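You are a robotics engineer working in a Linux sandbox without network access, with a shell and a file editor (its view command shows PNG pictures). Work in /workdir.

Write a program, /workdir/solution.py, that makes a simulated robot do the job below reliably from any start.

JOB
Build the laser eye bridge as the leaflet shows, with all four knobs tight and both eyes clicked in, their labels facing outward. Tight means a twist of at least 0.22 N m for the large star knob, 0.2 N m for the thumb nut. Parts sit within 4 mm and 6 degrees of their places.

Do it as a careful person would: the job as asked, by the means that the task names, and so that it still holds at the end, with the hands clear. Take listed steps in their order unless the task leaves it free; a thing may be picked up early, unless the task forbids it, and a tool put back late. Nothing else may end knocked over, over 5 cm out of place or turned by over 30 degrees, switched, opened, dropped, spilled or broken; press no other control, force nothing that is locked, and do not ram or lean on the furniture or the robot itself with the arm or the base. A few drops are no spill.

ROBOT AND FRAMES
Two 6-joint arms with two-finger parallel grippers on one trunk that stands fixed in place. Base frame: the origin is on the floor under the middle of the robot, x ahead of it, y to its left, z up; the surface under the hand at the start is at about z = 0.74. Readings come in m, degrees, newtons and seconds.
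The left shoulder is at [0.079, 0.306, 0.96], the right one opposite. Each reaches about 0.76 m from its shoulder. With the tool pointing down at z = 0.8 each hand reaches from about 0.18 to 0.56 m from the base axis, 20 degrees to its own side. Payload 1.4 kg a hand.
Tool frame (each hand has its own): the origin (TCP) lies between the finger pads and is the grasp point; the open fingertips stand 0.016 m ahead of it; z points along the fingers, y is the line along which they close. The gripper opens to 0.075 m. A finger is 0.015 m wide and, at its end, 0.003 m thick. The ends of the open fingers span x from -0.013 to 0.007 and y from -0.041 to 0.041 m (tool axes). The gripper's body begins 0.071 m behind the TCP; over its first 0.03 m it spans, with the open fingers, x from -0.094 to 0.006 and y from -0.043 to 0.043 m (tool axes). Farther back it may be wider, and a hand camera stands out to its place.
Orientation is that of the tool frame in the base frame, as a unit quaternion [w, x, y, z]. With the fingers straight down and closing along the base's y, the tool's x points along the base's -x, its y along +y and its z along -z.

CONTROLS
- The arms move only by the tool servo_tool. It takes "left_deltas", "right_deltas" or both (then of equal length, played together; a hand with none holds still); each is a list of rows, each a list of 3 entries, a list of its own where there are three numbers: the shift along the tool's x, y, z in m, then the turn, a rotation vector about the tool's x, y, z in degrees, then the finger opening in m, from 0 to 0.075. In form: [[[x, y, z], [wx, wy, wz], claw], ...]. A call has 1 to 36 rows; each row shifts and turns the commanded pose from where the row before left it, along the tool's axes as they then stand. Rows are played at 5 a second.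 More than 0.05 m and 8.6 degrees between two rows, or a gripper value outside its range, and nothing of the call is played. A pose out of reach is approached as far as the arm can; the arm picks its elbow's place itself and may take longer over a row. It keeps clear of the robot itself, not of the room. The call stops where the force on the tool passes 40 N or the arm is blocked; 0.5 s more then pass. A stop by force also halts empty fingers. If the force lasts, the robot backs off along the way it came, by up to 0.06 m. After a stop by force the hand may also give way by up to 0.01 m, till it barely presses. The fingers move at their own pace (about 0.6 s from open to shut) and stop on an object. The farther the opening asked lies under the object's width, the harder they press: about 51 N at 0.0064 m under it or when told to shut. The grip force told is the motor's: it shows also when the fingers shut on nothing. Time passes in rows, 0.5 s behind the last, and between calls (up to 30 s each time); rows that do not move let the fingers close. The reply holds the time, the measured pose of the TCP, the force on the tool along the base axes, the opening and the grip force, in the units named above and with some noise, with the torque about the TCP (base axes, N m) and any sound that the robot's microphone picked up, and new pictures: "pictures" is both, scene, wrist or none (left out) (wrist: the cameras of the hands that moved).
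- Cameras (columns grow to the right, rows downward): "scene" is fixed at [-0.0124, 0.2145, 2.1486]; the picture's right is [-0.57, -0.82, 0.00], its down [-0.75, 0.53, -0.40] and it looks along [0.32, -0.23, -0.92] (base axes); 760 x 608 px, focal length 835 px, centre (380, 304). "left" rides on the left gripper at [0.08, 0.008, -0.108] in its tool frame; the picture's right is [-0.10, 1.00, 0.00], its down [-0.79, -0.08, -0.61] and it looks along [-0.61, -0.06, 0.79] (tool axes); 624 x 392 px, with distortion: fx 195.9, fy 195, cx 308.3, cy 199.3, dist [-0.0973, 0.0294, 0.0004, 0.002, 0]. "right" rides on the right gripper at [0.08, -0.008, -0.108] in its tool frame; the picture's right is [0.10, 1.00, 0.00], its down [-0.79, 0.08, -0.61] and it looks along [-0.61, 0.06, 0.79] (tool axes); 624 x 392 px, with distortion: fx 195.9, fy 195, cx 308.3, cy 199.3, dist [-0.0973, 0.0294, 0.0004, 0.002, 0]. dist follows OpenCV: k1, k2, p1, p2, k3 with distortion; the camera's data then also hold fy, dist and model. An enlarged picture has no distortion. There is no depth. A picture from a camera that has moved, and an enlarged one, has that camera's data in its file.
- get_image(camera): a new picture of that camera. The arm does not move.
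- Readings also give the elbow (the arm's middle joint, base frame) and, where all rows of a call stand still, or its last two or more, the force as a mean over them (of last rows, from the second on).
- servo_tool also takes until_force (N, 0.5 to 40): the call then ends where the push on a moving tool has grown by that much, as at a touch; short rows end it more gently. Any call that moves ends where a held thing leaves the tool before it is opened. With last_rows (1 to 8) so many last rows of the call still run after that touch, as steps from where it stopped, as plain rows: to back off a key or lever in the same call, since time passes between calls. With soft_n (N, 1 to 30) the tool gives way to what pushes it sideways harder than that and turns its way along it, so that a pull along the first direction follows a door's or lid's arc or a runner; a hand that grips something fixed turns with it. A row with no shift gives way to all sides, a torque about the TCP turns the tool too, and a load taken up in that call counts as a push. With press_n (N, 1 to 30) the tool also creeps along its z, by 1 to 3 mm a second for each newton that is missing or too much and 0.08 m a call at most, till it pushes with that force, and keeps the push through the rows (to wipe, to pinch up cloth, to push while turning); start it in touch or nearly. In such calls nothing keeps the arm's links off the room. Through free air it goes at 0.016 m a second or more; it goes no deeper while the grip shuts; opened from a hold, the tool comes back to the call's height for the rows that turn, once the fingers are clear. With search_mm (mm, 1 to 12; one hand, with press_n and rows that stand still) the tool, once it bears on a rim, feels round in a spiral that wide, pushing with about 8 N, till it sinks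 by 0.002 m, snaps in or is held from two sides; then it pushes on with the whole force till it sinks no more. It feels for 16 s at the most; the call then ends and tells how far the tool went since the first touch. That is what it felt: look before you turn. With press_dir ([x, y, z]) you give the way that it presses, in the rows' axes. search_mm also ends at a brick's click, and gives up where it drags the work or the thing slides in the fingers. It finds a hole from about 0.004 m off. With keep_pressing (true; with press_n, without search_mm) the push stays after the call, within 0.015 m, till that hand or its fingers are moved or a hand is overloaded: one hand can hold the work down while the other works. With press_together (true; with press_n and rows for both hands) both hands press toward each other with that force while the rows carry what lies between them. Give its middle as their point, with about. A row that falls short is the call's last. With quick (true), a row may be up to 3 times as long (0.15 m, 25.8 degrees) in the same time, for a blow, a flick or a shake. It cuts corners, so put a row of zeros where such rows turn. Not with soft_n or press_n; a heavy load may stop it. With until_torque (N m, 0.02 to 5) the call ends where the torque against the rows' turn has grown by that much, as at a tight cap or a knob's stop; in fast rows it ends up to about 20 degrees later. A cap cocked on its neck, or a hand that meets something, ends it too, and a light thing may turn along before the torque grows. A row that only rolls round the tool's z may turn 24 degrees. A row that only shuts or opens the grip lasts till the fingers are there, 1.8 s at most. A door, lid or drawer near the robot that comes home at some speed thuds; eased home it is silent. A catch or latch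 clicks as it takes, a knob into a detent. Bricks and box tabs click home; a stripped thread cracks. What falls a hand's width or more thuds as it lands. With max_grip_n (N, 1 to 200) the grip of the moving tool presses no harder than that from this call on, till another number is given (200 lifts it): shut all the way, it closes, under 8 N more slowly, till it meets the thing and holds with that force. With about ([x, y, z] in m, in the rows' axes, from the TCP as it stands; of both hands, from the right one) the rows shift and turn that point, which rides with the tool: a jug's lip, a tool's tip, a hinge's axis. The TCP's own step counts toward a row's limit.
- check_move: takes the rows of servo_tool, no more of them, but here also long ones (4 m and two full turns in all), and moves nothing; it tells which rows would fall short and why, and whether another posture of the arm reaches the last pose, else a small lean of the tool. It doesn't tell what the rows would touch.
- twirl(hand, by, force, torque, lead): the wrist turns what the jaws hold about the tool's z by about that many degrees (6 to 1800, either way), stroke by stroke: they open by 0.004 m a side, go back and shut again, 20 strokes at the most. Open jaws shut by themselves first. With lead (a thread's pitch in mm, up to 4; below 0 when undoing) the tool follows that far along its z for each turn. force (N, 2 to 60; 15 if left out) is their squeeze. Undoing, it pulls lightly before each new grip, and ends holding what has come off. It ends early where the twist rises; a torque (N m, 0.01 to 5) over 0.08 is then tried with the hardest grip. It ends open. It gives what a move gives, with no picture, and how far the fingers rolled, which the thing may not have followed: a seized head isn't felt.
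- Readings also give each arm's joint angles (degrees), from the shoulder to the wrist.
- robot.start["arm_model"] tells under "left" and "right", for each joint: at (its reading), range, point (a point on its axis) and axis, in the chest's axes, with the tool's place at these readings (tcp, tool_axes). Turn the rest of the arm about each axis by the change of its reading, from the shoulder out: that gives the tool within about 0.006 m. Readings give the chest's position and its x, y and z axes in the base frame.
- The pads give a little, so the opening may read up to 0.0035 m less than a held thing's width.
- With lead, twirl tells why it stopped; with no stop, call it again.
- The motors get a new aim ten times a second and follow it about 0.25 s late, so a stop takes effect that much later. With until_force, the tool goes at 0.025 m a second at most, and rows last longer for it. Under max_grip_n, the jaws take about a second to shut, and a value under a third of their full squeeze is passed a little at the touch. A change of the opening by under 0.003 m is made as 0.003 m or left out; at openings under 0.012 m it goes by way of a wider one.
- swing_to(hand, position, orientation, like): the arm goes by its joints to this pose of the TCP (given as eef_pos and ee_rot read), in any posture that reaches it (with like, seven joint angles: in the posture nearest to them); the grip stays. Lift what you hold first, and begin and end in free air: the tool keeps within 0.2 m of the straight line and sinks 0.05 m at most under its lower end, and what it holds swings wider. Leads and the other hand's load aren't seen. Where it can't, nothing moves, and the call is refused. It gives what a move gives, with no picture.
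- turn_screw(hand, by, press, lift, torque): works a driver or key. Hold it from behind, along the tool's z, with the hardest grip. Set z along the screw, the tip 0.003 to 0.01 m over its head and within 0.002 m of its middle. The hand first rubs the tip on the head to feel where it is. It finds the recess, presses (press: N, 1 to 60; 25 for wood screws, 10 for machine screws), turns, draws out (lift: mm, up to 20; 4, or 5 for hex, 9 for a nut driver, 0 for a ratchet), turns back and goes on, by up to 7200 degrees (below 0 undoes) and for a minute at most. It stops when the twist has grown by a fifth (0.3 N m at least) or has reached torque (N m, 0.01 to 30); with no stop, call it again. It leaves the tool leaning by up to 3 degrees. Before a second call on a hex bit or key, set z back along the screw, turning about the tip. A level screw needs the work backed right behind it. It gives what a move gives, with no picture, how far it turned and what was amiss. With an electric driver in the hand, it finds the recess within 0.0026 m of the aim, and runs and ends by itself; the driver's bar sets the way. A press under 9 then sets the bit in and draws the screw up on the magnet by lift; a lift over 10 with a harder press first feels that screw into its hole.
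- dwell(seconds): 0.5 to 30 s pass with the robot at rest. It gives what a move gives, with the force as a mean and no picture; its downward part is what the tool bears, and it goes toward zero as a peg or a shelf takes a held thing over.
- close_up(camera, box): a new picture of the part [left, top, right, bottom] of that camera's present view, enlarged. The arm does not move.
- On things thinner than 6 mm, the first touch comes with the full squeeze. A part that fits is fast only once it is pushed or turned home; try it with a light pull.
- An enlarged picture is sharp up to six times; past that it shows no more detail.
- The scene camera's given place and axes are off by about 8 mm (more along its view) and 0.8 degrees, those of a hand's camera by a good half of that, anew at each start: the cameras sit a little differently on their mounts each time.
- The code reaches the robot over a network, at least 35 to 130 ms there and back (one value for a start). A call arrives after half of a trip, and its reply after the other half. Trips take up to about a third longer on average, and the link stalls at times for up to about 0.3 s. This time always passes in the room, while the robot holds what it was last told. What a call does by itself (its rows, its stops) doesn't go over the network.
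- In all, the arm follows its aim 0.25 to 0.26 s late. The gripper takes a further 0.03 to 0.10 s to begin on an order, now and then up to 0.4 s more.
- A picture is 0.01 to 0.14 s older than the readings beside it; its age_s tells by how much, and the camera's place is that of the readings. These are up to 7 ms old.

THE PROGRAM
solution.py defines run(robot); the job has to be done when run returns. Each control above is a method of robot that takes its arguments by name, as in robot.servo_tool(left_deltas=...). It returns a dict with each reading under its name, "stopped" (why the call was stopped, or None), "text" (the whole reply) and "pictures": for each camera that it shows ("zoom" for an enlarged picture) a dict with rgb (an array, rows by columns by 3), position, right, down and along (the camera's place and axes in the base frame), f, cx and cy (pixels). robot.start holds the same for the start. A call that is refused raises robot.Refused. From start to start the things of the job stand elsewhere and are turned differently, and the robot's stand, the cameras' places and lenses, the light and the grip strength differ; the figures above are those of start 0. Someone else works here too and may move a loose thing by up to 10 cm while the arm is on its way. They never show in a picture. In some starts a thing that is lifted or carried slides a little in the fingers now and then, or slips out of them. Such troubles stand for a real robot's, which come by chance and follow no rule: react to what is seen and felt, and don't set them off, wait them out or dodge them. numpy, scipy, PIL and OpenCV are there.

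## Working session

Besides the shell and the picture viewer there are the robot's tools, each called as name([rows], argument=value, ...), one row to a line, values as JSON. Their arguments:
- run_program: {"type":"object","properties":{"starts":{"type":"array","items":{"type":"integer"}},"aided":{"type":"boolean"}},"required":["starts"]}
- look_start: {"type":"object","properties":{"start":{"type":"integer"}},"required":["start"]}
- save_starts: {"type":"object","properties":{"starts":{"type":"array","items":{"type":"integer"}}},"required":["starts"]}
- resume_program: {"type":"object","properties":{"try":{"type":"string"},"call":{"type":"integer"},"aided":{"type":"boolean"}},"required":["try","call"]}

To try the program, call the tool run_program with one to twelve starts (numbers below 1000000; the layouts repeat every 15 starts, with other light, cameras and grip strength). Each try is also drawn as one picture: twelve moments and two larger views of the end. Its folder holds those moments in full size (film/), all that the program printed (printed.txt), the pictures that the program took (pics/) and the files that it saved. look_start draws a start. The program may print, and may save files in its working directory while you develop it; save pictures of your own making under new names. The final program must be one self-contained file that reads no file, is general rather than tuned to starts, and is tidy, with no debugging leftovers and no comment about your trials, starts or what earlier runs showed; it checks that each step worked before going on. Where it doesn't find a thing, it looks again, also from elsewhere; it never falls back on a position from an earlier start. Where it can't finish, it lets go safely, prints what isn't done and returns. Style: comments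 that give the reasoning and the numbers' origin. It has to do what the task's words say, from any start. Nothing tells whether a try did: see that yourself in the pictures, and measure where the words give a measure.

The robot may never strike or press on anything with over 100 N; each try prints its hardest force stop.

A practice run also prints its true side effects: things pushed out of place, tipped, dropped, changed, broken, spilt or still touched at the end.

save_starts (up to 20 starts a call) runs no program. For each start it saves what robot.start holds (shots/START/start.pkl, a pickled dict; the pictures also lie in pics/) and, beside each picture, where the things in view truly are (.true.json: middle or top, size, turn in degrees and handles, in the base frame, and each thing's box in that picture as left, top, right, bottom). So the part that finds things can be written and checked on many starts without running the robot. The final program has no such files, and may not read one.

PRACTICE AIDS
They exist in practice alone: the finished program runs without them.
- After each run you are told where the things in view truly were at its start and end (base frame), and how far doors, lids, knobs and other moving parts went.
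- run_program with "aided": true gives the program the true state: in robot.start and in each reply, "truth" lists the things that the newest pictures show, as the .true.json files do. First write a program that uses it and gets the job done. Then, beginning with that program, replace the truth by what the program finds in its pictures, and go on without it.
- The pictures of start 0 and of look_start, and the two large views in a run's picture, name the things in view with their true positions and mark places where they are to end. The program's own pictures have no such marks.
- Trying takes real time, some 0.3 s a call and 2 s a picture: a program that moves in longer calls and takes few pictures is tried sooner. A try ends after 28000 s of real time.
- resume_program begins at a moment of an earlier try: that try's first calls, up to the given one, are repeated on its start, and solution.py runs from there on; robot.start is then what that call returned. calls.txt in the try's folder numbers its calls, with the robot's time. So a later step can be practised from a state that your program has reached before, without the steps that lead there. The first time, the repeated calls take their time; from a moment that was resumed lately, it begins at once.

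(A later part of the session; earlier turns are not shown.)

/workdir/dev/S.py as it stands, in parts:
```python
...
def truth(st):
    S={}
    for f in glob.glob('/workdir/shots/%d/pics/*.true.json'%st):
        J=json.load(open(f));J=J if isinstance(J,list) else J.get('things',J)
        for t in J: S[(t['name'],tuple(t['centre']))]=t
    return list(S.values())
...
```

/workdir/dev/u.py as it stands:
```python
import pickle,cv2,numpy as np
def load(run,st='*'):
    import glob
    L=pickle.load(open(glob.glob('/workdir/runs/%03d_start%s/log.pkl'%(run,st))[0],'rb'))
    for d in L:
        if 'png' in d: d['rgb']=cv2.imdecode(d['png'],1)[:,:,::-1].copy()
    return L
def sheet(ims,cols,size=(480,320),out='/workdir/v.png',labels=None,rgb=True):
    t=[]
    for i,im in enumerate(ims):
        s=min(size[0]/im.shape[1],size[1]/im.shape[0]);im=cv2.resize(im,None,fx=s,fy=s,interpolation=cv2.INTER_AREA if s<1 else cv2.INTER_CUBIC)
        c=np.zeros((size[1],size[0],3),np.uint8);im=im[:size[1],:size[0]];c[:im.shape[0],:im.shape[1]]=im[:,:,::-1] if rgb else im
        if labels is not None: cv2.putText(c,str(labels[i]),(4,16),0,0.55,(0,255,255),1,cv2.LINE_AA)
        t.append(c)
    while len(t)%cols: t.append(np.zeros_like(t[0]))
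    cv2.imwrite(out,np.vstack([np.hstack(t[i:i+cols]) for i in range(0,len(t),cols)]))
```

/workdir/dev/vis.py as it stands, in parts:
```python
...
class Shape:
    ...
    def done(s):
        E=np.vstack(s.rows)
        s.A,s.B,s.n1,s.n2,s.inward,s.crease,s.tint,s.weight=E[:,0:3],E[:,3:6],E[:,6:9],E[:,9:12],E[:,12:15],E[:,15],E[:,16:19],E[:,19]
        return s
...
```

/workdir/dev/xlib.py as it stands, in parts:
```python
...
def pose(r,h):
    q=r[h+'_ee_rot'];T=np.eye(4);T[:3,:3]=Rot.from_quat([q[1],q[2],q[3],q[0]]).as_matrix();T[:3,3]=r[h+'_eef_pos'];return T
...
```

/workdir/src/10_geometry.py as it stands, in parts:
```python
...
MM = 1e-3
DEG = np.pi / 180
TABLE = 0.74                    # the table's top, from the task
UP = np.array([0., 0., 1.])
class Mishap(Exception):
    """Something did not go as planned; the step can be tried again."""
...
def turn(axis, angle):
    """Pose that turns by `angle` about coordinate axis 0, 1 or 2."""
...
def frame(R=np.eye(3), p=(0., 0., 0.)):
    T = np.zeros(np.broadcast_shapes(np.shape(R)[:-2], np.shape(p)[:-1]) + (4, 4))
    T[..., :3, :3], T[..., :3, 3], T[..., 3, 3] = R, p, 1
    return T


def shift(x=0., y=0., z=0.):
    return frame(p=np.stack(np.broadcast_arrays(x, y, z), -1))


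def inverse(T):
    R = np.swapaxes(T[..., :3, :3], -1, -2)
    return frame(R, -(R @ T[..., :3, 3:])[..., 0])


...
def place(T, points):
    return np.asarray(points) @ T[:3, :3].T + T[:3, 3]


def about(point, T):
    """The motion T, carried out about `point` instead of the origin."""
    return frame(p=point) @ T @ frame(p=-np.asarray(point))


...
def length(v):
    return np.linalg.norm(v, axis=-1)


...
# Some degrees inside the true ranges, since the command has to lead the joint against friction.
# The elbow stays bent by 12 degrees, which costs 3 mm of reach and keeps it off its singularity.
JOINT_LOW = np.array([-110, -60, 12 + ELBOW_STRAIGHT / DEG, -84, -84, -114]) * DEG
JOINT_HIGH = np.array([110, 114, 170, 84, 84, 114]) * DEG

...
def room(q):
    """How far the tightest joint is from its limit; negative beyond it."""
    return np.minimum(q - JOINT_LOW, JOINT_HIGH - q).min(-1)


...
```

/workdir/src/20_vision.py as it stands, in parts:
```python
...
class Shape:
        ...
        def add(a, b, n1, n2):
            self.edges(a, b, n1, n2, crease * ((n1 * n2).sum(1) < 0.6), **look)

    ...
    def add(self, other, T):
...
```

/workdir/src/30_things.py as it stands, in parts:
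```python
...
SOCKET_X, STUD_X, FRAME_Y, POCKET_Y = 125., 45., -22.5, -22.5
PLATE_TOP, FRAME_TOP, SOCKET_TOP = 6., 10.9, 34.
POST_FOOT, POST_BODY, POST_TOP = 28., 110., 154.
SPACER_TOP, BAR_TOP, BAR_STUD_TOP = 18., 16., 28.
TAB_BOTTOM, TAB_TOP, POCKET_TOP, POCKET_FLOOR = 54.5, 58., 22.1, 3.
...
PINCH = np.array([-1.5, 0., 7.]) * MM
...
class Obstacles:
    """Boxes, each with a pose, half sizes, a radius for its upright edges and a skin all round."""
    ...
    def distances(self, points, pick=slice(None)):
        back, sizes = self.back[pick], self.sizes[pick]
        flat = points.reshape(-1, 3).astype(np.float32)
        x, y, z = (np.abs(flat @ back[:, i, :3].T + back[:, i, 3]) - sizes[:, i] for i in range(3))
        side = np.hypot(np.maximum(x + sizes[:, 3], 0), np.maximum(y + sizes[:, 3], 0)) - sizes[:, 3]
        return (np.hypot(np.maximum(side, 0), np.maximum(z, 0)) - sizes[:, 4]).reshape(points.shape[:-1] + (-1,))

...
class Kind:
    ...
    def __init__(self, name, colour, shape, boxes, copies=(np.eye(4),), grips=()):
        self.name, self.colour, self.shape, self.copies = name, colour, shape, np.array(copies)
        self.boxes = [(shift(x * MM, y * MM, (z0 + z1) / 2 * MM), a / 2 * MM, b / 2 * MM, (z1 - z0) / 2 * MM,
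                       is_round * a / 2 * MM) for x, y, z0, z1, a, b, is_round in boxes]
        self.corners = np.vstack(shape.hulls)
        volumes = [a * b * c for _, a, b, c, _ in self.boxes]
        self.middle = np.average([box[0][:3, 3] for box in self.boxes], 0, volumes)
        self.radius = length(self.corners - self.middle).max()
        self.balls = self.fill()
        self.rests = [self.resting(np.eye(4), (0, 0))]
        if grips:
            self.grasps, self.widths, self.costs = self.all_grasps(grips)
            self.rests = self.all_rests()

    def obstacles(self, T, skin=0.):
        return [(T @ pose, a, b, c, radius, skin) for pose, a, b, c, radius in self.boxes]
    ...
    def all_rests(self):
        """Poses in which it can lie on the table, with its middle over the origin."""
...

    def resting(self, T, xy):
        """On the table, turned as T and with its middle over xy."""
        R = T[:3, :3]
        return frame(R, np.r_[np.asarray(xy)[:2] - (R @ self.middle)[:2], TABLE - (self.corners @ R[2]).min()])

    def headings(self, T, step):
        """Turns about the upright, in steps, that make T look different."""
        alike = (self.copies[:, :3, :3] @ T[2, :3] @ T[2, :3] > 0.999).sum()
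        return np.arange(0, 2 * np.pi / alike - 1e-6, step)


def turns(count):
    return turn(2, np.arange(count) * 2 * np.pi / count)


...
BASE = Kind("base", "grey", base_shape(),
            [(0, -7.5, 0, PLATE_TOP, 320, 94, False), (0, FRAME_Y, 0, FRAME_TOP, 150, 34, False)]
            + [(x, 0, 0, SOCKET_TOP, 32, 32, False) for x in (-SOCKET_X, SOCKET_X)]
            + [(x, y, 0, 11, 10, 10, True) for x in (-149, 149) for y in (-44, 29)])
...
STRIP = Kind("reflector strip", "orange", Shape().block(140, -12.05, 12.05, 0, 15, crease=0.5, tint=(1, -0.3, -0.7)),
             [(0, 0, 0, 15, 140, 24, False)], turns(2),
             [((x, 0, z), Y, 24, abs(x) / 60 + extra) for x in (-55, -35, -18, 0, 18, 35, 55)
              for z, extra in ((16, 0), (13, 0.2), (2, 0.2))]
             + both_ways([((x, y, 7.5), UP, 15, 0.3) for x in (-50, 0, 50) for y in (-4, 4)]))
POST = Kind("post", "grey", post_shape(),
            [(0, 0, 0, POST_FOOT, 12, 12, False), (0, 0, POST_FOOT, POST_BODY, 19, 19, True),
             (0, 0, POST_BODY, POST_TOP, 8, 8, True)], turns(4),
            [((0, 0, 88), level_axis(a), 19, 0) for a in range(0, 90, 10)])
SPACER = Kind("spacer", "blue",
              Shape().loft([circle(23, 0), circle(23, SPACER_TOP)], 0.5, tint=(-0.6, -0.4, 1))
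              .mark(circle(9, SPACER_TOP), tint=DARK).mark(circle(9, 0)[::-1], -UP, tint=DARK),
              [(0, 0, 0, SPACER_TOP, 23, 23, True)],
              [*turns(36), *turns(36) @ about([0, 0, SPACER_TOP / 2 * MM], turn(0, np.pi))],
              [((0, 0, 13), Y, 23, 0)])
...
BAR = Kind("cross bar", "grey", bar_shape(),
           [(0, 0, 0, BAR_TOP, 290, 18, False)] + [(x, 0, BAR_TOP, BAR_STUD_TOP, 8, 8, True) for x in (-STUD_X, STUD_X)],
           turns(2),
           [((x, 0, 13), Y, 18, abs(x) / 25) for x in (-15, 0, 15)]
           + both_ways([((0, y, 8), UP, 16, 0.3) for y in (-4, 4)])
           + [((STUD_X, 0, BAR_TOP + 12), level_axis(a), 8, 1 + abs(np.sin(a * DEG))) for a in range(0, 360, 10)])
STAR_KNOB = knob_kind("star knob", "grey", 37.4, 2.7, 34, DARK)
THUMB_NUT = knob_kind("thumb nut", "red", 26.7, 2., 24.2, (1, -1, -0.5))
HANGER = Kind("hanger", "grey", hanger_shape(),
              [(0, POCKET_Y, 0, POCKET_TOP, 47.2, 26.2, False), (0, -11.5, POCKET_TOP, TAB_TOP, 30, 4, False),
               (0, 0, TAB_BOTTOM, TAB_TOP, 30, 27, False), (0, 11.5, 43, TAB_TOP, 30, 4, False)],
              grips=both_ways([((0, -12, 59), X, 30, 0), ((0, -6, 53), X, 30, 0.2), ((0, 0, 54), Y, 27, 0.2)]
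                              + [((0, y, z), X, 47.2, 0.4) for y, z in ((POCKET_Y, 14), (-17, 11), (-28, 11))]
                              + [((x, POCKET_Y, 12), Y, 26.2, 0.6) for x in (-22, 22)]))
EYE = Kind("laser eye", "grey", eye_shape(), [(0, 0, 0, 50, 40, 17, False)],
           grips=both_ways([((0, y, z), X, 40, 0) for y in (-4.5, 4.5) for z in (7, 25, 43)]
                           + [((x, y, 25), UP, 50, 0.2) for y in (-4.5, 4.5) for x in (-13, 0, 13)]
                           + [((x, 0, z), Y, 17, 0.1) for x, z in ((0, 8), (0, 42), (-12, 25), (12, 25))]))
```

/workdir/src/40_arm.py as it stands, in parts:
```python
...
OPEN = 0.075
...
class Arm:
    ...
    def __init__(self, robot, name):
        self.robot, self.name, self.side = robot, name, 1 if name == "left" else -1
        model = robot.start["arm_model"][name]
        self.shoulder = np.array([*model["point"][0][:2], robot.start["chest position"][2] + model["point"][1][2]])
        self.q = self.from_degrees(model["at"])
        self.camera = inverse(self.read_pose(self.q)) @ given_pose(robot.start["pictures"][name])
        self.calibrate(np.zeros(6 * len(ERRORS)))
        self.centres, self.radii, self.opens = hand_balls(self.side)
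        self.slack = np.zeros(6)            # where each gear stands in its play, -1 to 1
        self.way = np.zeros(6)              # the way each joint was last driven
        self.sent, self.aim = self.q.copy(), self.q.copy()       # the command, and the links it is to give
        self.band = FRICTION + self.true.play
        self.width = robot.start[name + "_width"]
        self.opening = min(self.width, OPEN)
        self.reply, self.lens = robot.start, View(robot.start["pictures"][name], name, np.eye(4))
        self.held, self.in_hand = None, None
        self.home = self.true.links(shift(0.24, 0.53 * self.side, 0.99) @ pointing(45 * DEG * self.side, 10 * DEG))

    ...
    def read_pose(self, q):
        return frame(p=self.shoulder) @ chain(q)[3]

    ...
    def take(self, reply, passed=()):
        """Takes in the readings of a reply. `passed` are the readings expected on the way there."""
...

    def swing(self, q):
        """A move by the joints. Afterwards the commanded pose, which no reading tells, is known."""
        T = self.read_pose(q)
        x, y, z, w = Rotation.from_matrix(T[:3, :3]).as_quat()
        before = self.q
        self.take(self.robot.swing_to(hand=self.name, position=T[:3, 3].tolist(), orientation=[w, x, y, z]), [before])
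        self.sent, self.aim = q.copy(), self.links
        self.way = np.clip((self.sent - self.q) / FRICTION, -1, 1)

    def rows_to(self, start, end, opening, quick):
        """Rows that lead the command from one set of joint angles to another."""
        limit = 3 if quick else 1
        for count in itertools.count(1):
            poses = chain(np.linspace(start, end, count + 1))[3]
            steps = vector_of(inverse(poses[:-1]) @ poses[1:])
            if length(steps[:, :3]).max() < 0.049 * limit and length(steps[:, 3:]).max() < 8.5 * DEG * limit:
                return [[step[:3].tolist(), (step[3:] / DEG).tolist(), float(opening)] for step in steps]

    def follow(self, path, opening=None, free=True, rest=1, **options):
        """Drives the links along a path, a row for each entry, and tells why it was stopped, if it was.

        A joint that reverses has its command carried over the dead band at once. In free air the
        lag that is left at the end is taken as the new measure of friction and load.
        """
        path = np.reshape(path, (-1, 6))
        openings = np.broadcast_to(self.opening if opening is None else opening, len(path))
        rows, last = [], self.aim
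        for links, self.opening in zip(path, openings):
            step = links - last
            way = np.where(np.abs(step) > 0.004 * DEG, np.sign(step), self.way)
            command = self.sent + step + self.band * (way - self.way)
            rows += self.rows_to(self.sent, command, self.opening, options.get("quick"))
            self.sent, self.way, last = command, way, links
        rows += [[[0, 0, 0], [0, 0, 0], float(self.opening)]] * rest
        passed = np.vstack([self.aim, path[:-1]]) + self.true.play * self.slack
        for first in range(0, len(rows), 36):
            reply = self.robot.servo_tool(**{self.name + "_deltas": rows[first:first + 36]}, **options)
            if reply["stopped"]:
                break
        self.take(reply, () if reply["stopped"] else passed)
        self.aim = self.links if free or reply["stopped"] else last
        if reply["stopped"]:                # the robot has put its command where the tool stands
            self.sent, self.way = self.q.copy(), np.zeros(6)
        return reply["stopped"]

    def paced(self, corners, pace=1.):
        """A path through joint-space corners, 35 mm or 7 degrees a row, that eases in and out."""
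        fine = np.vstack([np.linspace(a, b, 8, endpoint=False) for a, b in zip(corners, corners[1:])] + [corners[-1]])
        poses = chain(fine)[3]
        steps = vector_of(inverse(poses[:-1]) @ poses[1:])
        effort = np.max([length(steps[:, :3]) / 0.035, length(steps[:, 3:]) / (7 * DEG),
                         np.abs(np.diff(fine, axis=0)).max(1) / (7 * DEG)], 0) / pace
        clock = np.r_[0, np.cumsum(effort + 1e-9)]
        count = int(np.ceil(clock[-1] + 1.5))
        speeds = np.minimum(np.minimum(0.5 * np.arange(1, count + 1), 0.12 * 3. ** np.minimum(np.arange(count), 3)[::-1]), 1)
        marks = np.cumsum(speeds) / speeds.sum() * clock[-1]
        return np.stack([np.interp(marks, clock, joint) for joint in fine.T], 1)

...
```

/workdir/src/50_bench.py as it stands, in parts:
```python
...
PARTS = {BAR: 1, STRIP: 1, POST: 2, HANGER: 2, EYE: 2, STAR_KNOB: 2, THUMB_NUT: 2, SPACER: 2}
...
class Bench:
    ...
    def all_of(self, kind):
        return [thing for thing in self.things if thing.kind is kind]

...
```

```bash
cd /workdir; cat src/57* dev/hooks.py dev/r1.py dev/mk.sh dev/S.py
```

```text
# ----------------------------------------------------------------------------------------------
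# Calibration, on the hands' own fingers and on the base
# ----------------------------------------------------------------------------------------------

Sighting = namedtuple("Sighting", "arm links seen weights")     # `seen`: a pose in the camera's frame


def weights_of(covariance, floor):
    return np.linalg.inv(np.linalg.cholesky(covariance + np.diag(floor ** 2)))


class Calibrator:
    def __init__(self, bench):
        self.bench, self.base = bench, bench.all_of(BASE)[0]
        self.first_guess, self.fingers, self.sightings = self.base.T, [], []

    def run(self):
        bench = self.bench
        for arm in bench.arms:
            for opening in (0.025, OPEN):
                arm.grip(opening)
                self.see_fingers(arm)
            self.solve()
            pending = []
            for links in self.stops(arm, 14):
                bench.go(arm, links)
                points = place(self.base.T, BASE.balls[::20])
                pending.append((arm.links, bench.look(arm, points, 0.015 if self.count(arm) else 0.05)))
                while pending and self.see_base(arm, *pending[-1]):
                    pending.pop()
                if self.count(arm) >= 9:
                    break
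            if self.count(arm) < 5:
                raise GiveUp("the %s hand cannot make out the base" % arm.name)
            bench.park(arm)
        self.register_scene()

    def count(self, arm):
        return sum(sighting.arm is arm for sighting in self.sightings)

    def see_fingers(self, arm):
        tool = arm.tool
        view = self.bench.look(arm, place(tool, rectangle(0.03, arm.width, -0.005)), 0.025)
        view.T, view.mask[:] = arm.true.mount, 0
        shape = Shape()
        for side, finger in FINGERS.items():
            shape.add(finger, shift(y=side * arm.width / 2))
        guesses = [frame(p=far * view.T[:3, 2]) for far in np.arange(-12, 13, 3) * MM]
        found = locate(shape, guesses, [view], 0.016, spread(8, 0.5), level=False)
        if found.quality > FOUND:
            self.fingers.append(Sighting(arm, None, inverse(view.T) @ found.T,
                                         weights_of(found.covariance, spread(0.15, 0.15))))
            self.solve()

    def stops(self, arm, count):
        """Postures, as unlike each other as can be, from which the hand sees the base."""
        chance, base, n = self.bench.chance, self.base.T, 4000
        tips = base[:3, 3] + chance.uniform([-0.3, -0.3, 0.19], [0.05, 0.3, 0.3], (n, 3))
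        heading = np.arctan2(*(base[:3, 3] - tips)[:, 1::-1].T)
        heading, tilt, lean = (np.c_[heading, np.zeros((n, 2))]
                               + chance.uniform([-50, -25, -25], [50, 50, 25], (n, 3)) * DEG).T
        tools = frame(p=tips) @ pointing(heading, tilt) @ turn(0, lean)
        links = arm.true.links(tools)
        good = (room(links) > 6 * DEG) & (np.abs(links[:, 5]) < 85 * DEG) & (links[:, 1] > -15 * DEG)
        good[good] = arm.sees(tools[good], place(base, BASE.balls[::20]), OPEN).mean(1) > 0.8
        good[good] = self.bench.obstacles(arm=arm).gap(*arm.balls(links[good], OPEN)) > 0.028
        links = links[good]
        chosen = [links[length(links - links.mean(0)).argmin()]]
        while len(chosen) < count:
            chosen.append(links[length(links[:, None] - chosen).min(1).argmax()])
        first, rest = chosen[:1], chosen[1:9]
        while rest:                         # the first nine in a short tour
            first.append(rest.pop(np.argmin(length(np.array(rest) - first[-1]))))
        return first + chosen[9:]

    def see_base(self, arm, links, view):
        view.T = arm.true.tool(links) @ arm.true.mount
        middle, sigma = self.base.T[:3, 3], spread(30, 5)
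        found = steady_fit(BASE.shape, self.base.T, [view], sigma)
        if found.quality < 0.85:
            sight = unit(middle - view.T[:3, 3])
            guesses = [frame(p=far * sight) @ about(middle, turn(2, heading)) @ self.base.T
                       for far in (-0.02, -0.01, 0, 0.01, 0.02) for heading in np.arange(-6, 7, 1.5) * DEG]
            found = max([found] + [steady_fit(BASE.shape, T, [view], sigma)
                                   for T in seek(BASE.shape, guesses, view, 0.06, level=False, step=3)[:5]],
                        key=lambda each: each.quality)
        if found.quality > 0.72:
            self.sightings.append(Sighting(arm, links, inverse(view.T) @ found.T,
                                           weights_of(found.covariance, spread(0.25, 0.08))))
            self.solve()
        return found.quality > 0.72

    def solve(self):
        """The errors of both arms, and the place of the base, that best explain all that was seen."""
        arms, size = self.bench.arms, 6 * len(ERRORS)

        def base_pose(x):
            return (shift(*self.first_guess[:2, 3] + 0.015 * x[-3:-1], TABLE)
                    @ turn(2, np.arctan2(*self.first_guess[1::-1, 0]) + 1.5 * DEG * x[-1]))

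        def misfits(x):
            rows, base = [x], base_pose(x)
            for arm, part in zip(arms, (x[:size], x[size:2 * size])):
                true = Calibration(arm.shoulder, arm.camera, part)
                rows += [each.weights @ difference(np.eye(4), true.mount @ each.seen)
                         for each in self.fingers if each.arm is arm]
                own = [each for each in self.sightings if each.arm is arm]
                if own:
                    cameras = true.tool(np.array([each.links for each in own])) @ true.mount
                    rows += [each.weights @ difference(base, T @ each.seen) for each, T in zip(own, cameras)]
            return np.concatenate(rows)

        start = np.r_[arms[0].true.x, arms[1].true.x, 0, 0, 0]
        x = least_squares(misfits, start, loss="soft_l1", f_scale=2, ftol=1e-4).x
        arms[0].calibrate(x[:size])
        arms[1].calibrate(x[size:2 * size])
        self.base.T = base_pose(x)
        return misfits(x)

    def register_scene(self):
        scene = self.bench.scene
        view = self.bench.look(scene, place(self.base.T, BASE.corners), 0.05)
        starts = seek(BASE.shape, about(self.base.T[:3, 3], turn(2, np.arange(-2, 3) * DEG)) @ self.base.T, view, 0.05)
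        fits = [steady_fit(BASE.shape, self.base.T, [view], spread([12, 12, 15], 0.8), axes=view.T, start=T)
                for T in starts[:2]]
        found = max(fits, key=lambda each: each.quality, default=None)
        if found and found.quality > FOUND:
            scene.camera_pose = self.base.T @ inverse(found.T) @ view.T


# ---- dev hooks ----
import pickle,time,os,sys,traceback
np.set_printoptions(suppress=True,precision=2,linewidth=200)
class Dev: n=0;calls=0;t0=time.time();bench=None;simt=0;save=True
def log(*a): print('[%d c%d %.0fs]'%(Dev.simt,Dev.calls,time.time()-Dev.t0),*a,flush=True)
def ps(T): return '(%s | %s)'%(' '.join('%.1f'%v for v in T[:3,3]/MM),' '.join('%.1f'%v for v in Rotation.from_matrix(T[:3,:3]).as_euler('ZYX')/DEG))
def ds(d): return '[%s | %s]'%(' '.join('%.2f'%v for v in d[:3]/MM),' '.join('%.2f'%v for v in d[3:]/DEG))
def snap(view,items,label,others=()):
    Dev.n+=1
    im=view.image.clip(0,255).astype(np.uint8).copy()
    for k,(sh,T) in enumerate(items):
        for p in outline(sh,T,view,others,6).pixels: cv2.circle(im,tuple(np.round(p*16).astype(int).tolist()),14,((255,255,0),(0,255,255),(255,0,255))[k%3],-1,cv2.LINE_AA,4)
    if view.camera!='scene': im=im[::-1,::-1].copy()
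    cv2.putText(im,'%d c%d %s'%(Dev.n,Dev.calls,label),(3,14),0,0.5,(255,255,255),1,cv2.LINE_AA)
    cv2.imwrite('d%04d.jpg'%Dev.n,im[:,:,::-1],[1,88]);return Dev.n
class Spy:
    def __init__(s,robot): s.r=robot;s.start=robot.start;s.Refused=robot.Refused
    def __getattr__(s,n):
        f=getattr(s.__dict__['r'],n)
        def g(**k):
            Dev.calls+=1;r=f(**k);Dev.simt=r.get('time_s',Dev.simt)
            if r.get('stopped'): log('STOPPED',n,r['stopped'])
            for l in r.get('text','').split('\n'):
                if 'sound' in l or 'heard' in l: log('SOUND',l)
            return r
        return g
def wrap(owner,name):
    def deco(g):
        f=getattr(owner,name) if not isinstance(owner,dict) else owner[name]
        h=lambda *a,**k:g(f,*a,**k)
        if isinstance(owner,dict): owner[name]=h
        else: setattr(owner,name,h)
    return deco
NAMES={id(v.shape):v.name for v in list(globals().values()) if isinstance(v,Kind)}
@wrap(globals(),'locate')
def _(f,shape,poses,views,*a,**k):
    t=time.time();r=f(shape,poses,views,*a,**k);n=snap(views[0],[(shape,r.T)],'%s %.2f'%(NAMES.get(id(shape),'?'),r.quality)) if r.quality>.4 or id(shape) not in NAMES else 0
    log('  locate',views[0].camera,NAMES.get(id(shape)),len(poses),'q %.2f n %d'%(r.quality,r.support),ps(r.T),'pic',n,'%.1fs'%(time.time()-t));return r
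@wrap(Calibrator,'see_base')
def _(f,self,arm,links,view):
    b=self.base.T;n=len(self.sightings);r=f(self,arm,links,view)
    T=view.T@self.sightings[-1].seen if r else b
    log('see_base',arm.name,r,links/DEG,ds(difference(T,b)),snap(view,[(BASE.shape,T)],'base %s'%r));return r
@wrap(Arm,'follow')
def _(f,self,path,*a,**k):
    r=f(self,path,*a,**k);path=np.reshape(path,(-1,6));log('  follow',self.name,len(path),'err',(self.links-path[-1])/DEG,'lead',(self.sent-self.q)/DEG);return r
def run(robot):
    b=Bench(Spy(robot));s=Survey(b)
    for a in b.arms: a.swing(a.home);log('swing',(a.sent-a.q)/DEG)
    log(s.find([BASE]))
    c=Calibrator(b);c.run();m=c.solve()
    log('misfit',m[63:].reshape(-1,6).T)
    for a in b.arms: log(a.name,'zero',a.true.zero/DEG,'root',ps(a.true.root),'mount',ds(vector_of(inverse(a.camera)@a.true.mount)),'play',a.true.play/DEG,'droop',a.true.droop/DEG)
    log(s.find())
    for t in sorted(b.things,key=lambda t:t.kind.name): log(t.kind.name,t.middle/MM,ps(t.T))
#!/bin/bash
# usage: mk.sh [extra dev files]; builds /workdir/solution.py from src + extras
cd /workdir; cat src/*.py "$@" > solution.py
import glob,sys,pickle,time,json
for f in sorted(glob.glob('/workdir/src/*.py')): exec(compile(open(f).read(),f,'exec'))
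sys.path.insert(0,'/workdir/dev')
from u import sheet
np.set_printoptions(suppress=True,precision=2,linewidth=200)
def draw(v,items,scale=1,others=(),col=(255,255,0),im=None):
    if im is None: im=cv2.resize(v.image.astype(np.uint8),None,fx=scale,fy=scale,interpolation=cv2.INTER_CUBIC)
    for sh,T in items:
        for p in outline(sh,T,v,others,3.5).pixels: cv2.circle(im,tuple(np.round(((p+.5)*scale-.5)*16).astype(int).tolist()),8,col,-1,cv2.LINE_AA,4)
    return im
def shot(st): return pickle.load(open('/workdir/shots/%d/start.pkl'%st,'rb'))
def truth(st):
    S={}
    for f in glob.glob('/workdir/shots/%d/pics/*.true.json'%st):
        J=json.load(open(f));J=J if isinstance(J,list) else J.get('things',J)
        for t in J: S[(t['name'],tuple(t['centre']))]=t
    return list(S.values())
class Fake:
    def __init__(s,st): s.start=shot(st)
```

View /workdir/leaf.png

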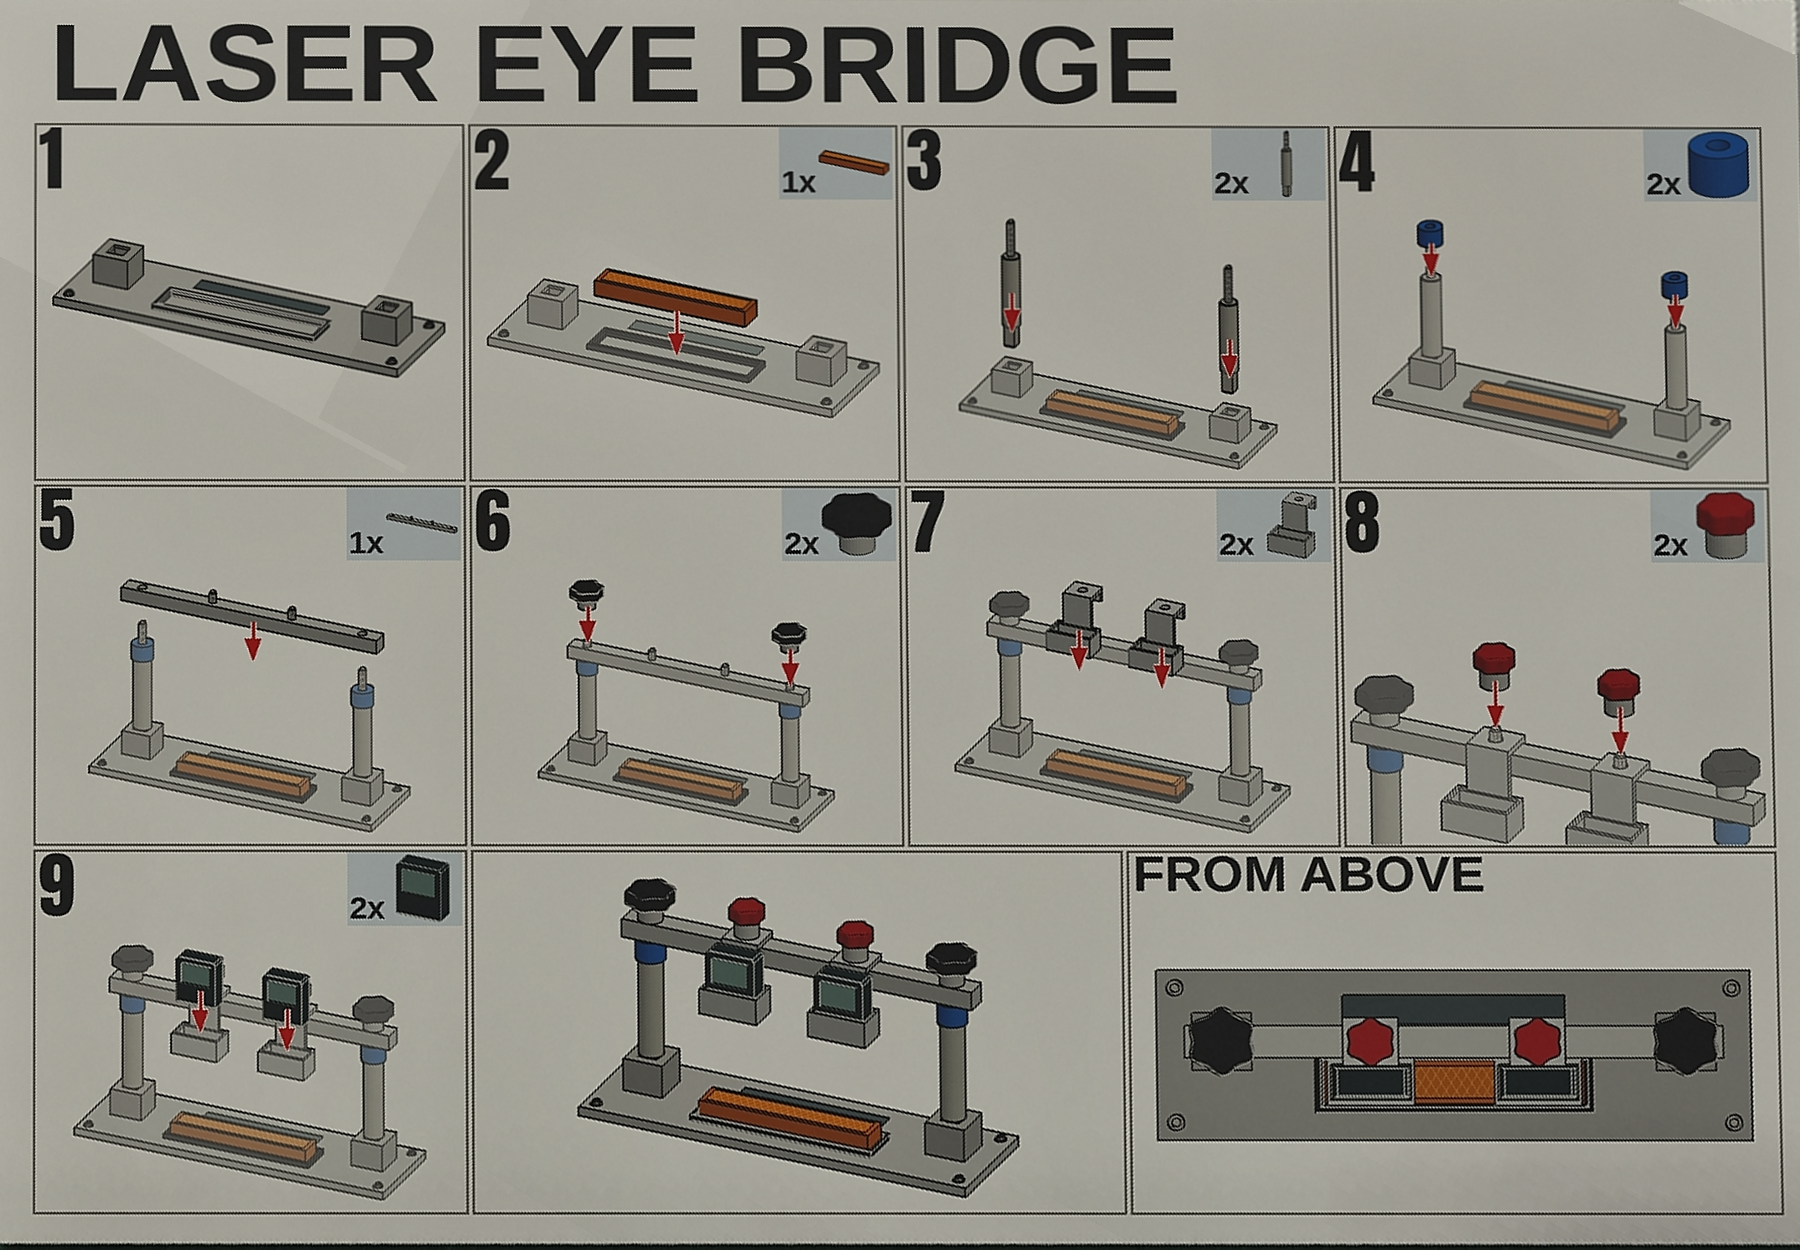

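View /workdir/start0/pics/000_scene.png

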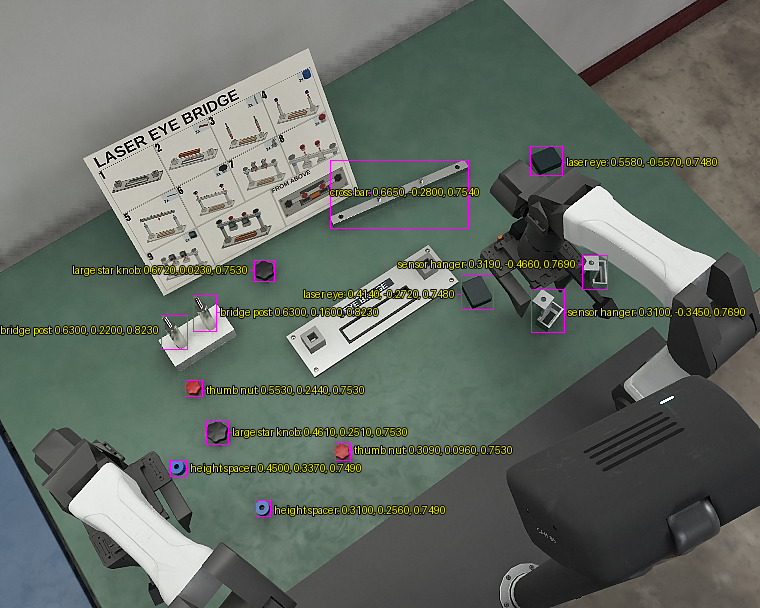

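```bash
cd /workdir; python - <<'E'
import re
p='src/10_geometry.py';s=open(p).read()
s=s.replace('''# The elbow stays bent by 12 degrees, which costs 3 mm of reach and keeps it off its singularity.
''','''# The elbow stays bent by 12 degrees, which costs 3 mm of reach and keeps it off its singularity;
# folded tighter than 138 degrees it can bring the hand against the shoulder.
''').replace("np.array([110, 114, 170, 84, 84, 114])","np.array([110, 114, 138, 84, 84, 114])")
open(p,'w').write(s)
p='src/40_arm.py';s=open(p).read()
a=s.index("    def swing(self, q):");b=s.index("    def rows_to(")
s=s[:a]+'''    def swing(self, q):
        """A move by the joints. Afterwards the commanded pose, which no reading tells, is known."""
        T = self.read_pose(q)
        x, y, z, w = Rotation.from_matrix(T[:3, :3]).as_quat()
        before = self.q
        self.take(self.robot.swing_to(hand=self.name, position=T[:3, 3].tolist(), orientation=[w, x, y, z]), [before])
        self.sent = q.copy()
        self.take_stock()

    def take_stock(self):
        """In free air, the command's lead over the links is friction as far as it can be; the rest is load."""
        self.aim = self.links
        self.way = np.clip((self.sent - self.aim - self.sag) / self.band, -1, 1)
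        self.sag = self.sent - self.aim - self.band * self.way

'''+s[b:]
a=s.index("    def follow(");b=s.index("    def paced(")
s=s[:a]+'''    def follow(self, path, opening=None, free=True, rest=1, **options):
        """Drives the links along a path, a row for each entry, and tells why it was stopped, if it was.

        A joint that reverses has its command carried over the dead band within a tenth of a degree.
        A path that is not `free` may touch things, so its lag tells nothing about the load.
        """
        path = np.reshape(path, (-1, 6))
        openings = np.broadcast_to(self.opening if opening is None else opening, len(path))
        before, passed = self.links, np.vstack([self.aim, path[:-1]]) + self.true.play * self.slack
        rows = []
        for links, self.opening in zip(path, openings):
            self.way = np.clip(self.way + (links - self.aim) / (0.05 * DEG), -1, 1)
            command = links + self.band * self.way + self.sag
            rows += self.rows_to(self.sent, command, self.opening, options.get("quick"))
            self.sent, self.aim = command, links
        rows += [[[0, 0, 0], [0, 0, 0], float(self.opening)]] * rest
        for first in range(0, len(rows), 36):
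            reply = self.robot.servo_tool(**{self.name + "_deltas": rows[first:first + 36]}, **options)
            if reply["stopped"]:
                self.take(reply)
                self.sent, self.aim, self.way = self.q.copy(), self.links, np.zeros(6)      # as the robot has put it
                return reply["stopped"]
        self.take(reply, passed)
        if free:
            lag = self.aim - self.links
            if np.abs(lag).max() > 8 * DEG:
                self.swing(self.q)
                return "it fell short of its aim"
            self.sag = self.sag + 0.5 * lag * (np.abs(self.links - before) > 0.5 * DEG)
            self.take_stock()

'''+s[b:]
s=s.replace('''        self.way = np.zeros(6)              # the way each joint was last driven
''','''        self.way = np.zeros(6)              # where each command stands in its joint's dead band, -1 to 1
        self.sag = np.zeros(6)              # the lead that each joint needs to bear its load
''')
open(p,'w').write(s)
E
cat > src/60_plan.py <<'E'
# ----------------------------------------------------------------------------------------------
# Planning: which hand takes a thing how, and where it is set down on the way
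# ----------------------------------------------------------------------------------------------

LIFT = 0.035                    # a hand comes down on a thing, and leaves with it, straight over this height
LEAD_IN = np.array([0., -8., 10.]) * MM         # where a part arrives, from its first touch with its seat
REGRASP = 4.                    # the cost of setting a thing down and taking it anew
# Ways to close on a thing: skew about the upright (degrees), room between the jaws (mm), cost. Skewed
# jaws turn the thing or hold it by their edges; that is good enough to fetch it from afar.
CLOSINGS = [(0, 18, 0.), (0, 9, 0.6)] + [(sign * skew, spare, cost) for sign in (-1, 1) for skew, spare, cost
                                         in ((10, 20, 1.2), (20, 30, 2.5), (35, 45, 5.), (50, 60, 8.))]
RELEASE = 12 * MM               # room between the jaws on letting go

Choice = namedtuple("Choice", "cost arm tool opening")


class Seat:
    """Where a part belongs, in millimetres from the base's origin.

    depth:    its way down from the first touch
    marks:    where along its length it meets its supports
    supports: the kinds by whose outlines the seat is measured
    """

    def __init__(self, kind, where, depth, supports, marks=(0,)):
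        self.kind, self.local, self.depth, self.supports = kind, frame(p=np.array(where) * MM), depth * MM, supports
        self.marks = np.outer(marks, X) * MM
        self.screwed = kind in (STAR_KNOB, THUMB_NUT)
        self.thing = None

    def poses(self, base):
        """The part's poses there that count as the same; a knob may start at any angle."""
        return base @ self.local @ (turns(36) if self.screwed else self.kind.copies)

    def motions(self, base):
        """How the part moves about there, in the world's axes."""
        motions = [shift(z=self.depth), frame(p=base[:3, :3] @ LEAD_IN + self.depth * UP), np.eye(4)]
        if self.screwed:
            motions += [about((base @ self.local)[:3, 3], turn(2, angle * DEG)) for angle in (-35, -70)]
        return np.array(motions)


def leaflet_steps():
    """The seats in the leaflet's order."""
    post, spacer = PLATE_TOP + POST_TOP, PLATE_TOP + POST_BODY
    bar = spacer + SPACER_TOP
    top, hanger = bar + BAR_TOP, bar + BAR_TOP - TAB_BOTTOM
    sides = (1, -1)             # first the side away from the rack, so that no post stands in the other's way
    return [Seat(STRIP, (0, FRAME_Y, PLATE_TOP), FRAME_TOP - PLATE_TOP, [BASE], (-55, 55)),
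            *(Seat(POST, (s * SOCKET_X, 0, PLATE_TOP), POST_FOOT, [BASE]) for s in sides),
            *(Seat(SPACER, (s * SOCKET_X, 0, spacer), post - spacer, [POST]) for s in sides),
            Seat(BAR, (0, 0, bar), post - bar, [POST, SPACER], (-SOCKET_X, SOCKET_X)),
            *(Seat(STAR_KNOB, (s * SOCKET_X, 0, top), post - top, [POST, SPACER, BAR]) for s in sides),
            *(Seat(HANGER, (s * STUD_X, 0, hanger), BAR_STUD_TOP - BAR_TOP, [BAR]) for s in sides),
            *(Seat(THUMB_NUT, (s * STUD_X, 0, hanger + TAB_TOP), bar + BAR_STUD_TOP - hanger - TAB_TOP, [BAR, HANGER])
              for s in sides),
            *(Seat(EYE, (s * STUD_X, POCKET_Y, hanger + POCKET_FLOOR), POCKET_TOP - POCKET_FLOOR, [HANGER])
              for s in sides)]


def strain(arm, tools, openings, motions, obstacles=None):
    """How awkward each tool pose is, with the given motions round it; infinite where it cannot be done."""
    shape, tools = tools.shape[:-2], tools.reshape(-1, 4, 4)
    cost = np.full(len(tools), np.inf)
    live = np.flatnonzero(tools[:, 2, 2] < -np.cos(60 * DEG))
    links = arm.true.links(motions[:, None] @ tools[live])
    spare = room(links).min(0)
    live, links, spare = live[spare > 0], links[:, spare > 0], spare[spare > 0]
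    openings = np.broadcast_to(openings, shape).ravel()[live]
    heights = tools[live, 2, :3] @ arm.centres.T + np.outer(tools[live, 2, 1] * openings, arm.opens) - arm.radii
    clear = heights.min(1) + tools[live, 2, 3] > TABLE + 0.5 * MM
    live, links, spare, openings = live[clear], links[:, clear], spare[clear], openings[clear]
    cost[live] = (1.5 * np.exp(-spare / (7 * DEG)) + 1.2 * (1 + tools[live, 2, 2])
                  + 0.3 * (links[0, :, 4] / (60 * DEG)) ** 2 + 0.4 * (links[0, :, 5] / (90 * DEG)) ** 2)
    if obstacles is not None and len(live):
        gap = obstacles.gap(*arm.balls(links, openings)).min(0)
        cost[live] += np.where(gap > 0.5 * MM, 2.5 * np.exp(-np.abs(gap) / (3 * MM)), np.inf)
    return cost.reshape(shape)


class Plan:
    """The cheapest way to bring a thing to its seat.

    Each resting place gets the cost of the rest of the way from there. Places on the table are
    checked against their neighbours only once a way leads over them.
    """

    def __init__(self, bench, thing, seat, obstacles):
        self.bench, self.thing, self.kind, self.obstacles = bench, thing, thing.kind, obstacles
        base = bench.all_of(BASE)[0].T
        self.places, self.motions = [seat.poses(base)], [seat.motions(base)]      # the seat is place 0
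        self.costs = np.array([[self.row(arm, 0, obstacles)] for arm in bench.arms])
        self.checked, self.togo, self.onward = {(0, 0), (1, 0)}, np.zeros(1), np.zeros((1, 2), int)

    def row(self, arm, index, obstacles=None):
        tools = self.places[index][:, None] @ self.kind.grasps
        return strain(arm, tools, self.kind.widths + RELEASE, self.motions[index], obstacles).min(0)

    def add_places(self):
        """Free patches of the table between robot and base, and all ways to lie steadily on them."""
        kind, obstacles = self.kind, self.obstacles
        spots = np.array(list(itertools.product(np.arange(0.25, 0.48, 0.02), np.arange(-0.46, 0.47, 0.02), [TABLE])))
        free = np.minimum(obstacles.distances(spots + 0.01 * UP).min(1), kind.radius + 0.07) - 0.05 * np.abs(spots[:, 1])
        for _ in range(7):
            spot = spots[free.argmax()]
            free[length(spots - spot) < 0.09] = -1
            for rest in kind.steady_rests:
                for heading in kind.headings(rest, 20 * DEG):
                    T = kind.resting(turn(2, heading) @ rest, spot)
                    if obstacles.gap(place(T, kind.balls), 0) > 0.018:
                        self.places.append(T @ kind.copies)
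                        self.motions.append(shift(z=np.array([0, LIFT])))
        more = [[self.row(arm, index) for index in range(1, len(self.places))] for arm in self.bench.arms]
        self.costs = np.concatenate([self.costs, np.reshape(more, (2, -1, len(kind.grasps)))], 1)
        self.settle_costs()

    def settle_costs(self):
        """`togo`: the cost from each place to the seat; `onward`: by which arm and to which place."""
        count = len(self.places)
        self.togo = np.r_[0, np.full(count - 1, np.inf)]
        for _ in range(3):
            ahead = self.costs + self.togo[:, None]
            ways = (self.costs + (ahead.min(1) + self.kind.costs)[:, None]).swapaxes(0, 1).reshape(count, -1)
            sides, grasps = np.divmod(ways.argmin(1), len(self.kind.grasps))
            self.togo = np.r_[0, ways.min(1)[1:] + REGRASP]
            self.onward = np.c_[sides, ahead.argmin(1)[sides, grasps]]

    def confirmed(self, side, index):
        """Checks the way on from setting the thing down at a place. False if that has changed the costs."""
        stops = [(side, index)]
        while index and len(stops) < 9:
            side, after = self.onward[index]
            stops, index = stops + [(side, index), (side, after)], after
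        new = set(stops) - self.checked
        for side, index in new:
            self.costs[side, index] = self.row(self.bench.arms[side], index, self.obstacles)
        self.checked |= new
        if new:
            self.settle_costs()
        return not new

    def takings(self):
        """For each arm, closing and grasp: the cost of taking the thing where it lies, and the best tool pose."""
        kind, thing = self.kind, self.thing
        tools = thing.T @ kind.copies[:, None] @ kind.grasps
        pinches, body = (tools @ frame(p=PINCH))[..., :3, 3], Obstacles(kind.obstacles(thing.T))
        motions, every = shift(z=np.array([0, LIFT / 2, LIFT])), np.arange(len(kind.grasps))
        costs, poses = [], []
        for arm, (skew, spare, extra) in itertools.product(self.bench.arms, CLOSINGS):
            skewed, openings = about(pinches, turn(2, skew * DEG)) @ tools, np.minimum(kind.widths + spare * MM, OPEN)
            cost = strain(arm, skewed, openings, motions, self.obstacles)
            live = np.isfinite(cost)
            if skew and live.any():
                balls = arm.balls(arm.true.links(skewed[live]), np.broadcast_to(openings, live.shape)[live])
                cost[live] += np.where(body.gap(*balls) > 2.5 * MM, 0, np.inf)
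            costs.append(cost.min(0) + extra + kind.costs)
            poses.append(skewed[cost.argmin(0), every])
        return np.reshape(costs, (2, len(CLOSINGS), -1)), np.reshape(poses, (2, len(CLOSINGS), -1, 4, 4))

    def pick(self, to_table=False):
        """The best way to take the thing now. With `to_table` it is not to go to its seat yet."""
        costs, tools = self.takings()
        rough = np.array([to_table or abs(skew) > 10 for skew, _, _ in CLOSINGS])
        while True:
            ahead = (self.costs + self.togo[:, None])[:, None].repeat(2, 1)
            ahead[:, 1, 0] = np.inf
            total = costs + ahead.min(2)[:, rough.astype(int)]
            best = side, closing, grasp = np.unravel_index(total.argmin(), total.shape)
            if len(self.places) == 1 and total[best] > REGRASP + 2 and np.isfinite(costs).any():
                self.add_places()
                if len(self.places) > 1:
                    continue
            if np.isinf(total[best]) or self.confirmed(side, ahead[side, int(rough[closing]), :, grasp].argmin()):
                opening = min(self.kind.widths[grasp] + CLOSINGS[closing][1] * MM, OPEN)
                return Choice(total[best], self.bench.arms[side], tools[best], opening)

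    def put(self, arm, to_table=False):
        """The best place for the thing as it now sits in the hand: its index and the thing's pose there."""
        grasp, side = inverse(arm.in_hand), self.bench.arms.index(arm)

        def costs_at(index, obstacles=None):
            return strain(arm, self.places[index] @ grasp, arm.width + RELEASE, self.motions[index], obstacles)

        options = [costs_at(0, self.obstacles) + (np.inf if to_table else 0)]
        if len(self.places) == 1 and options[0].min() > REGRASP + 2:
            self.add_places()
        options += [costs_at(index) for index in range(1, len(self.places))]
        exact = {0}
        while True:
            total = np.array([option.min() for option in options]) + self.togo
            index = total.argmin()
            if np.isinf(total[index]):
                raise Mishap("there is no place for the %s" % self.kind.name)
            if index not in exact:
                options[index] = costs_at(index, self.obstacles)
                exact.add(index)
            elif self.confirmed(side, index):
                return index, self.places[index][options[index].argmin()]
E
python - <<'E'
p='/workdir/src/30_things.py';s=open(p).read()
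s=s.replace('''            self.rests = self.all_rests()
''','''            self.rests = self.all_rests()
            self.steady_rests = [T for T in self.rests if self.tipping_angle(T) > 12 * DEG]
''')
s=s.replace('''    def resting(self, T, xy):''','''    def tipping_angle(self, T):
        corners, middle = place(T, self.corners), place(T, self.middle)
        foot = ConvexHull(corners[corners[:, 2] < TABLE + 0.2 * MM, :2], qhull_options="QJ")
        return np.arctan2(-(foot.equations @ np.r_[middle[:2], 1]).max(), middle[2] - TABLE)

    def resting(self, T, xy):''')
open(p,'w').write(s)
E
cat > dev/t6.py <<'E'
exec(open('/workdir/dev/S.py').read())
for k in PARTS: print(k.name,len(k.grasps),[(T[2,:3].round(2).tolist(),round(k.tipping_angle(T)/DEG)) for T in k.rests])
for t in truth(0): print({k:v for k,v in t.items() if k!='box'})
E
python dev/t6.py
```

```text
cross bar 1269 [([0.0, 0.0, 1.0], 47), ([-1.0, 0.0, 0.0], 3), ([-0.0, -1.0, 0.0], 41), ([0.0, 0.0, -1.0], 11)]
reflector strip 1976 [([0.0, 0.0, 1.0], 58), ([-1.0, 0.0, 0.0], 6), ([0.0, 1.0, 0.0], 32), ([0.0, 0.0, -1.0], 58)]
post 561 [([0.0, 0.0, 1.0], 5), ([-0.26, -0.97, 0.0], 15), ([-0.71, -0.71, 0.0], 15), ([-0.97, -0.26, 0.0], 15), ([0.0, 0.0, -1.0], 2)]
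hanger 931 [([0.0, 0.0, 1.0], 23), ([-0.0, -0.88, 0.47], 40), ([-0.93, -0.36, -0.0], 2), ([0.0, 1.0, 0.0], 7), ([1.0, 0.0, 0.0], 5), ([-1.0, 0.0, 0.0], 5), ([0.93, -0.36, 0.0], 2), ([0.0, 0.85, -0.53], 25)]
laser eye 2304 [([0.0, 0.0, 1.0], 16), ([0.0, 1.0, 0.0], 67), ([-1.0, 0.0, 0.0], 23), ([-0.0, -1.0, 0.0], 67), ([1.0, 0.0, 0.0], 23), ([0.0, 0.0, -1.0], 16)]
star knob 144 [([0.0, 0.0, 1.0], 28), ([-0.79, 0.46, 0.41], 18), ([-0.87, 0.5, 0.0], 6), ([0.0, 0.0, -1.0], 61)]
thumb nut 144 [([0.0, 0.0, 1.0], 31), ([-0.86, -0.5, 0.14], 8), ([0.0, 0.0, -1.0], 45)]
spacer 72 [([0.0, 0.0, 1.0], 51), ([0.71, 0.71, 0.0], 15)]
{'name': 'cross bar', 'centre': [0.665, -0.28, 0.754], 'size': [0.29, 0.018, 0.029], 'yaw': -100.0, 'tilt': 0, 'foot_top_z': [0.74, 0.769]}
{'name': 'bridge post', 'centre': [0.63, 0.22, 0.823], 'size': [0.019, 0.019, 0.154], 'yaw': -90.0, 'tilt': 0, 'foot_top_z': [0.746, 0.9]}
{'name': 'height spacer', 'centre': [0.45, 0.337, 0.749], 'size': [0.023, 0.023, 0.018], 'yaw': -55.0, 'tilt': 0, 'foot_top_z': [0.74, 0.758]}
{'name': 'sensor hanger', 'centre': [0.31, -0.345, 0.769], 'size': [0.047, 0.049, 0.058], 'yaw': -74.0, 'tilt': 0, 'foot_top_z': [0.74, 0.798]}
{'name': 'bridge post', 'centre': [0.63, 0.16, 0.823], 'size': [0.019, 0.019, 0.154], 'yaw': -90.0, 'tilt': 0, 'foot_top_z': [0.746, 0.9]}
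{'name': 'height spacer', 'centre': [0.31, 0.256, 0.749], 'size': [0.023, 0.023, 0.018], 'yaw': -21.0, 'tilt': 0, 'foot_top_z': [0.74, 0.758]}
{'name': 'sensor hanger', 'centre': [0.319, -0.466, 0.769], 'size': [0.047, 0.049, 0.058], 'yaw': -38.0, 'tilt': 0, 'foot_top_z': [0.74, 0.798]}
{'name': 'reflector strip', 'centre': [0.45, -0.437, 0.748], 'size': [0.14, 0.024, 0.016], 'yaw': -104.0, 'tilt': 0, 'foot_top_z': [0.74, 0.756]}
{'name': 'large star knob', 'centre': [0.672, 0.023, 0.753], 'size': [0.034, 0.036, 0.027], 'yaw': 63.0, 'tilt': 0, 'foot_top_z': [0.74, 0.767]}
{'name': 'thumb nut', 'centre': [0.553, 0.244, 0.753], 'size': [0.024, 0.026, 0.027], 'yaw': -95.0, 'tilt': 0, 'foot_top_z': [0.74, 0.767]}
{'name': 'laser eye', 'centre': [0.558, -0.557, 0.748], 'size': [0.04, 0.017, 0.05], 'yaw': -10.0, 'tilt': 90, 'foot_top_z': [0.74, 0.757]}
{'name': 'large star knob', 'centre': [0.461, 0.251, 0.753], 'size': [0.034, 0.036, 0.027], 'yaw': 108.0, 'tilt': 0, 'foot_top_z': [0.74, 0.767]}
{'name': 'thumb nut', 'centre': [0.309, 0.096, 0.753], 'size': [0.024, 0.026, 0.027], 'yaw': -121.0, 'tilt': 0, 'foot_top_z': [0.74, 0.767]}
{'name': 'laser eye', 'centre': [0.414, -0.272, 0.748], 'size': [0.04, 0.017, 0.05], 'yaw': -101.0, 'tilt': 90, 'foot_top_z': [0.74, 0.757]}
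```

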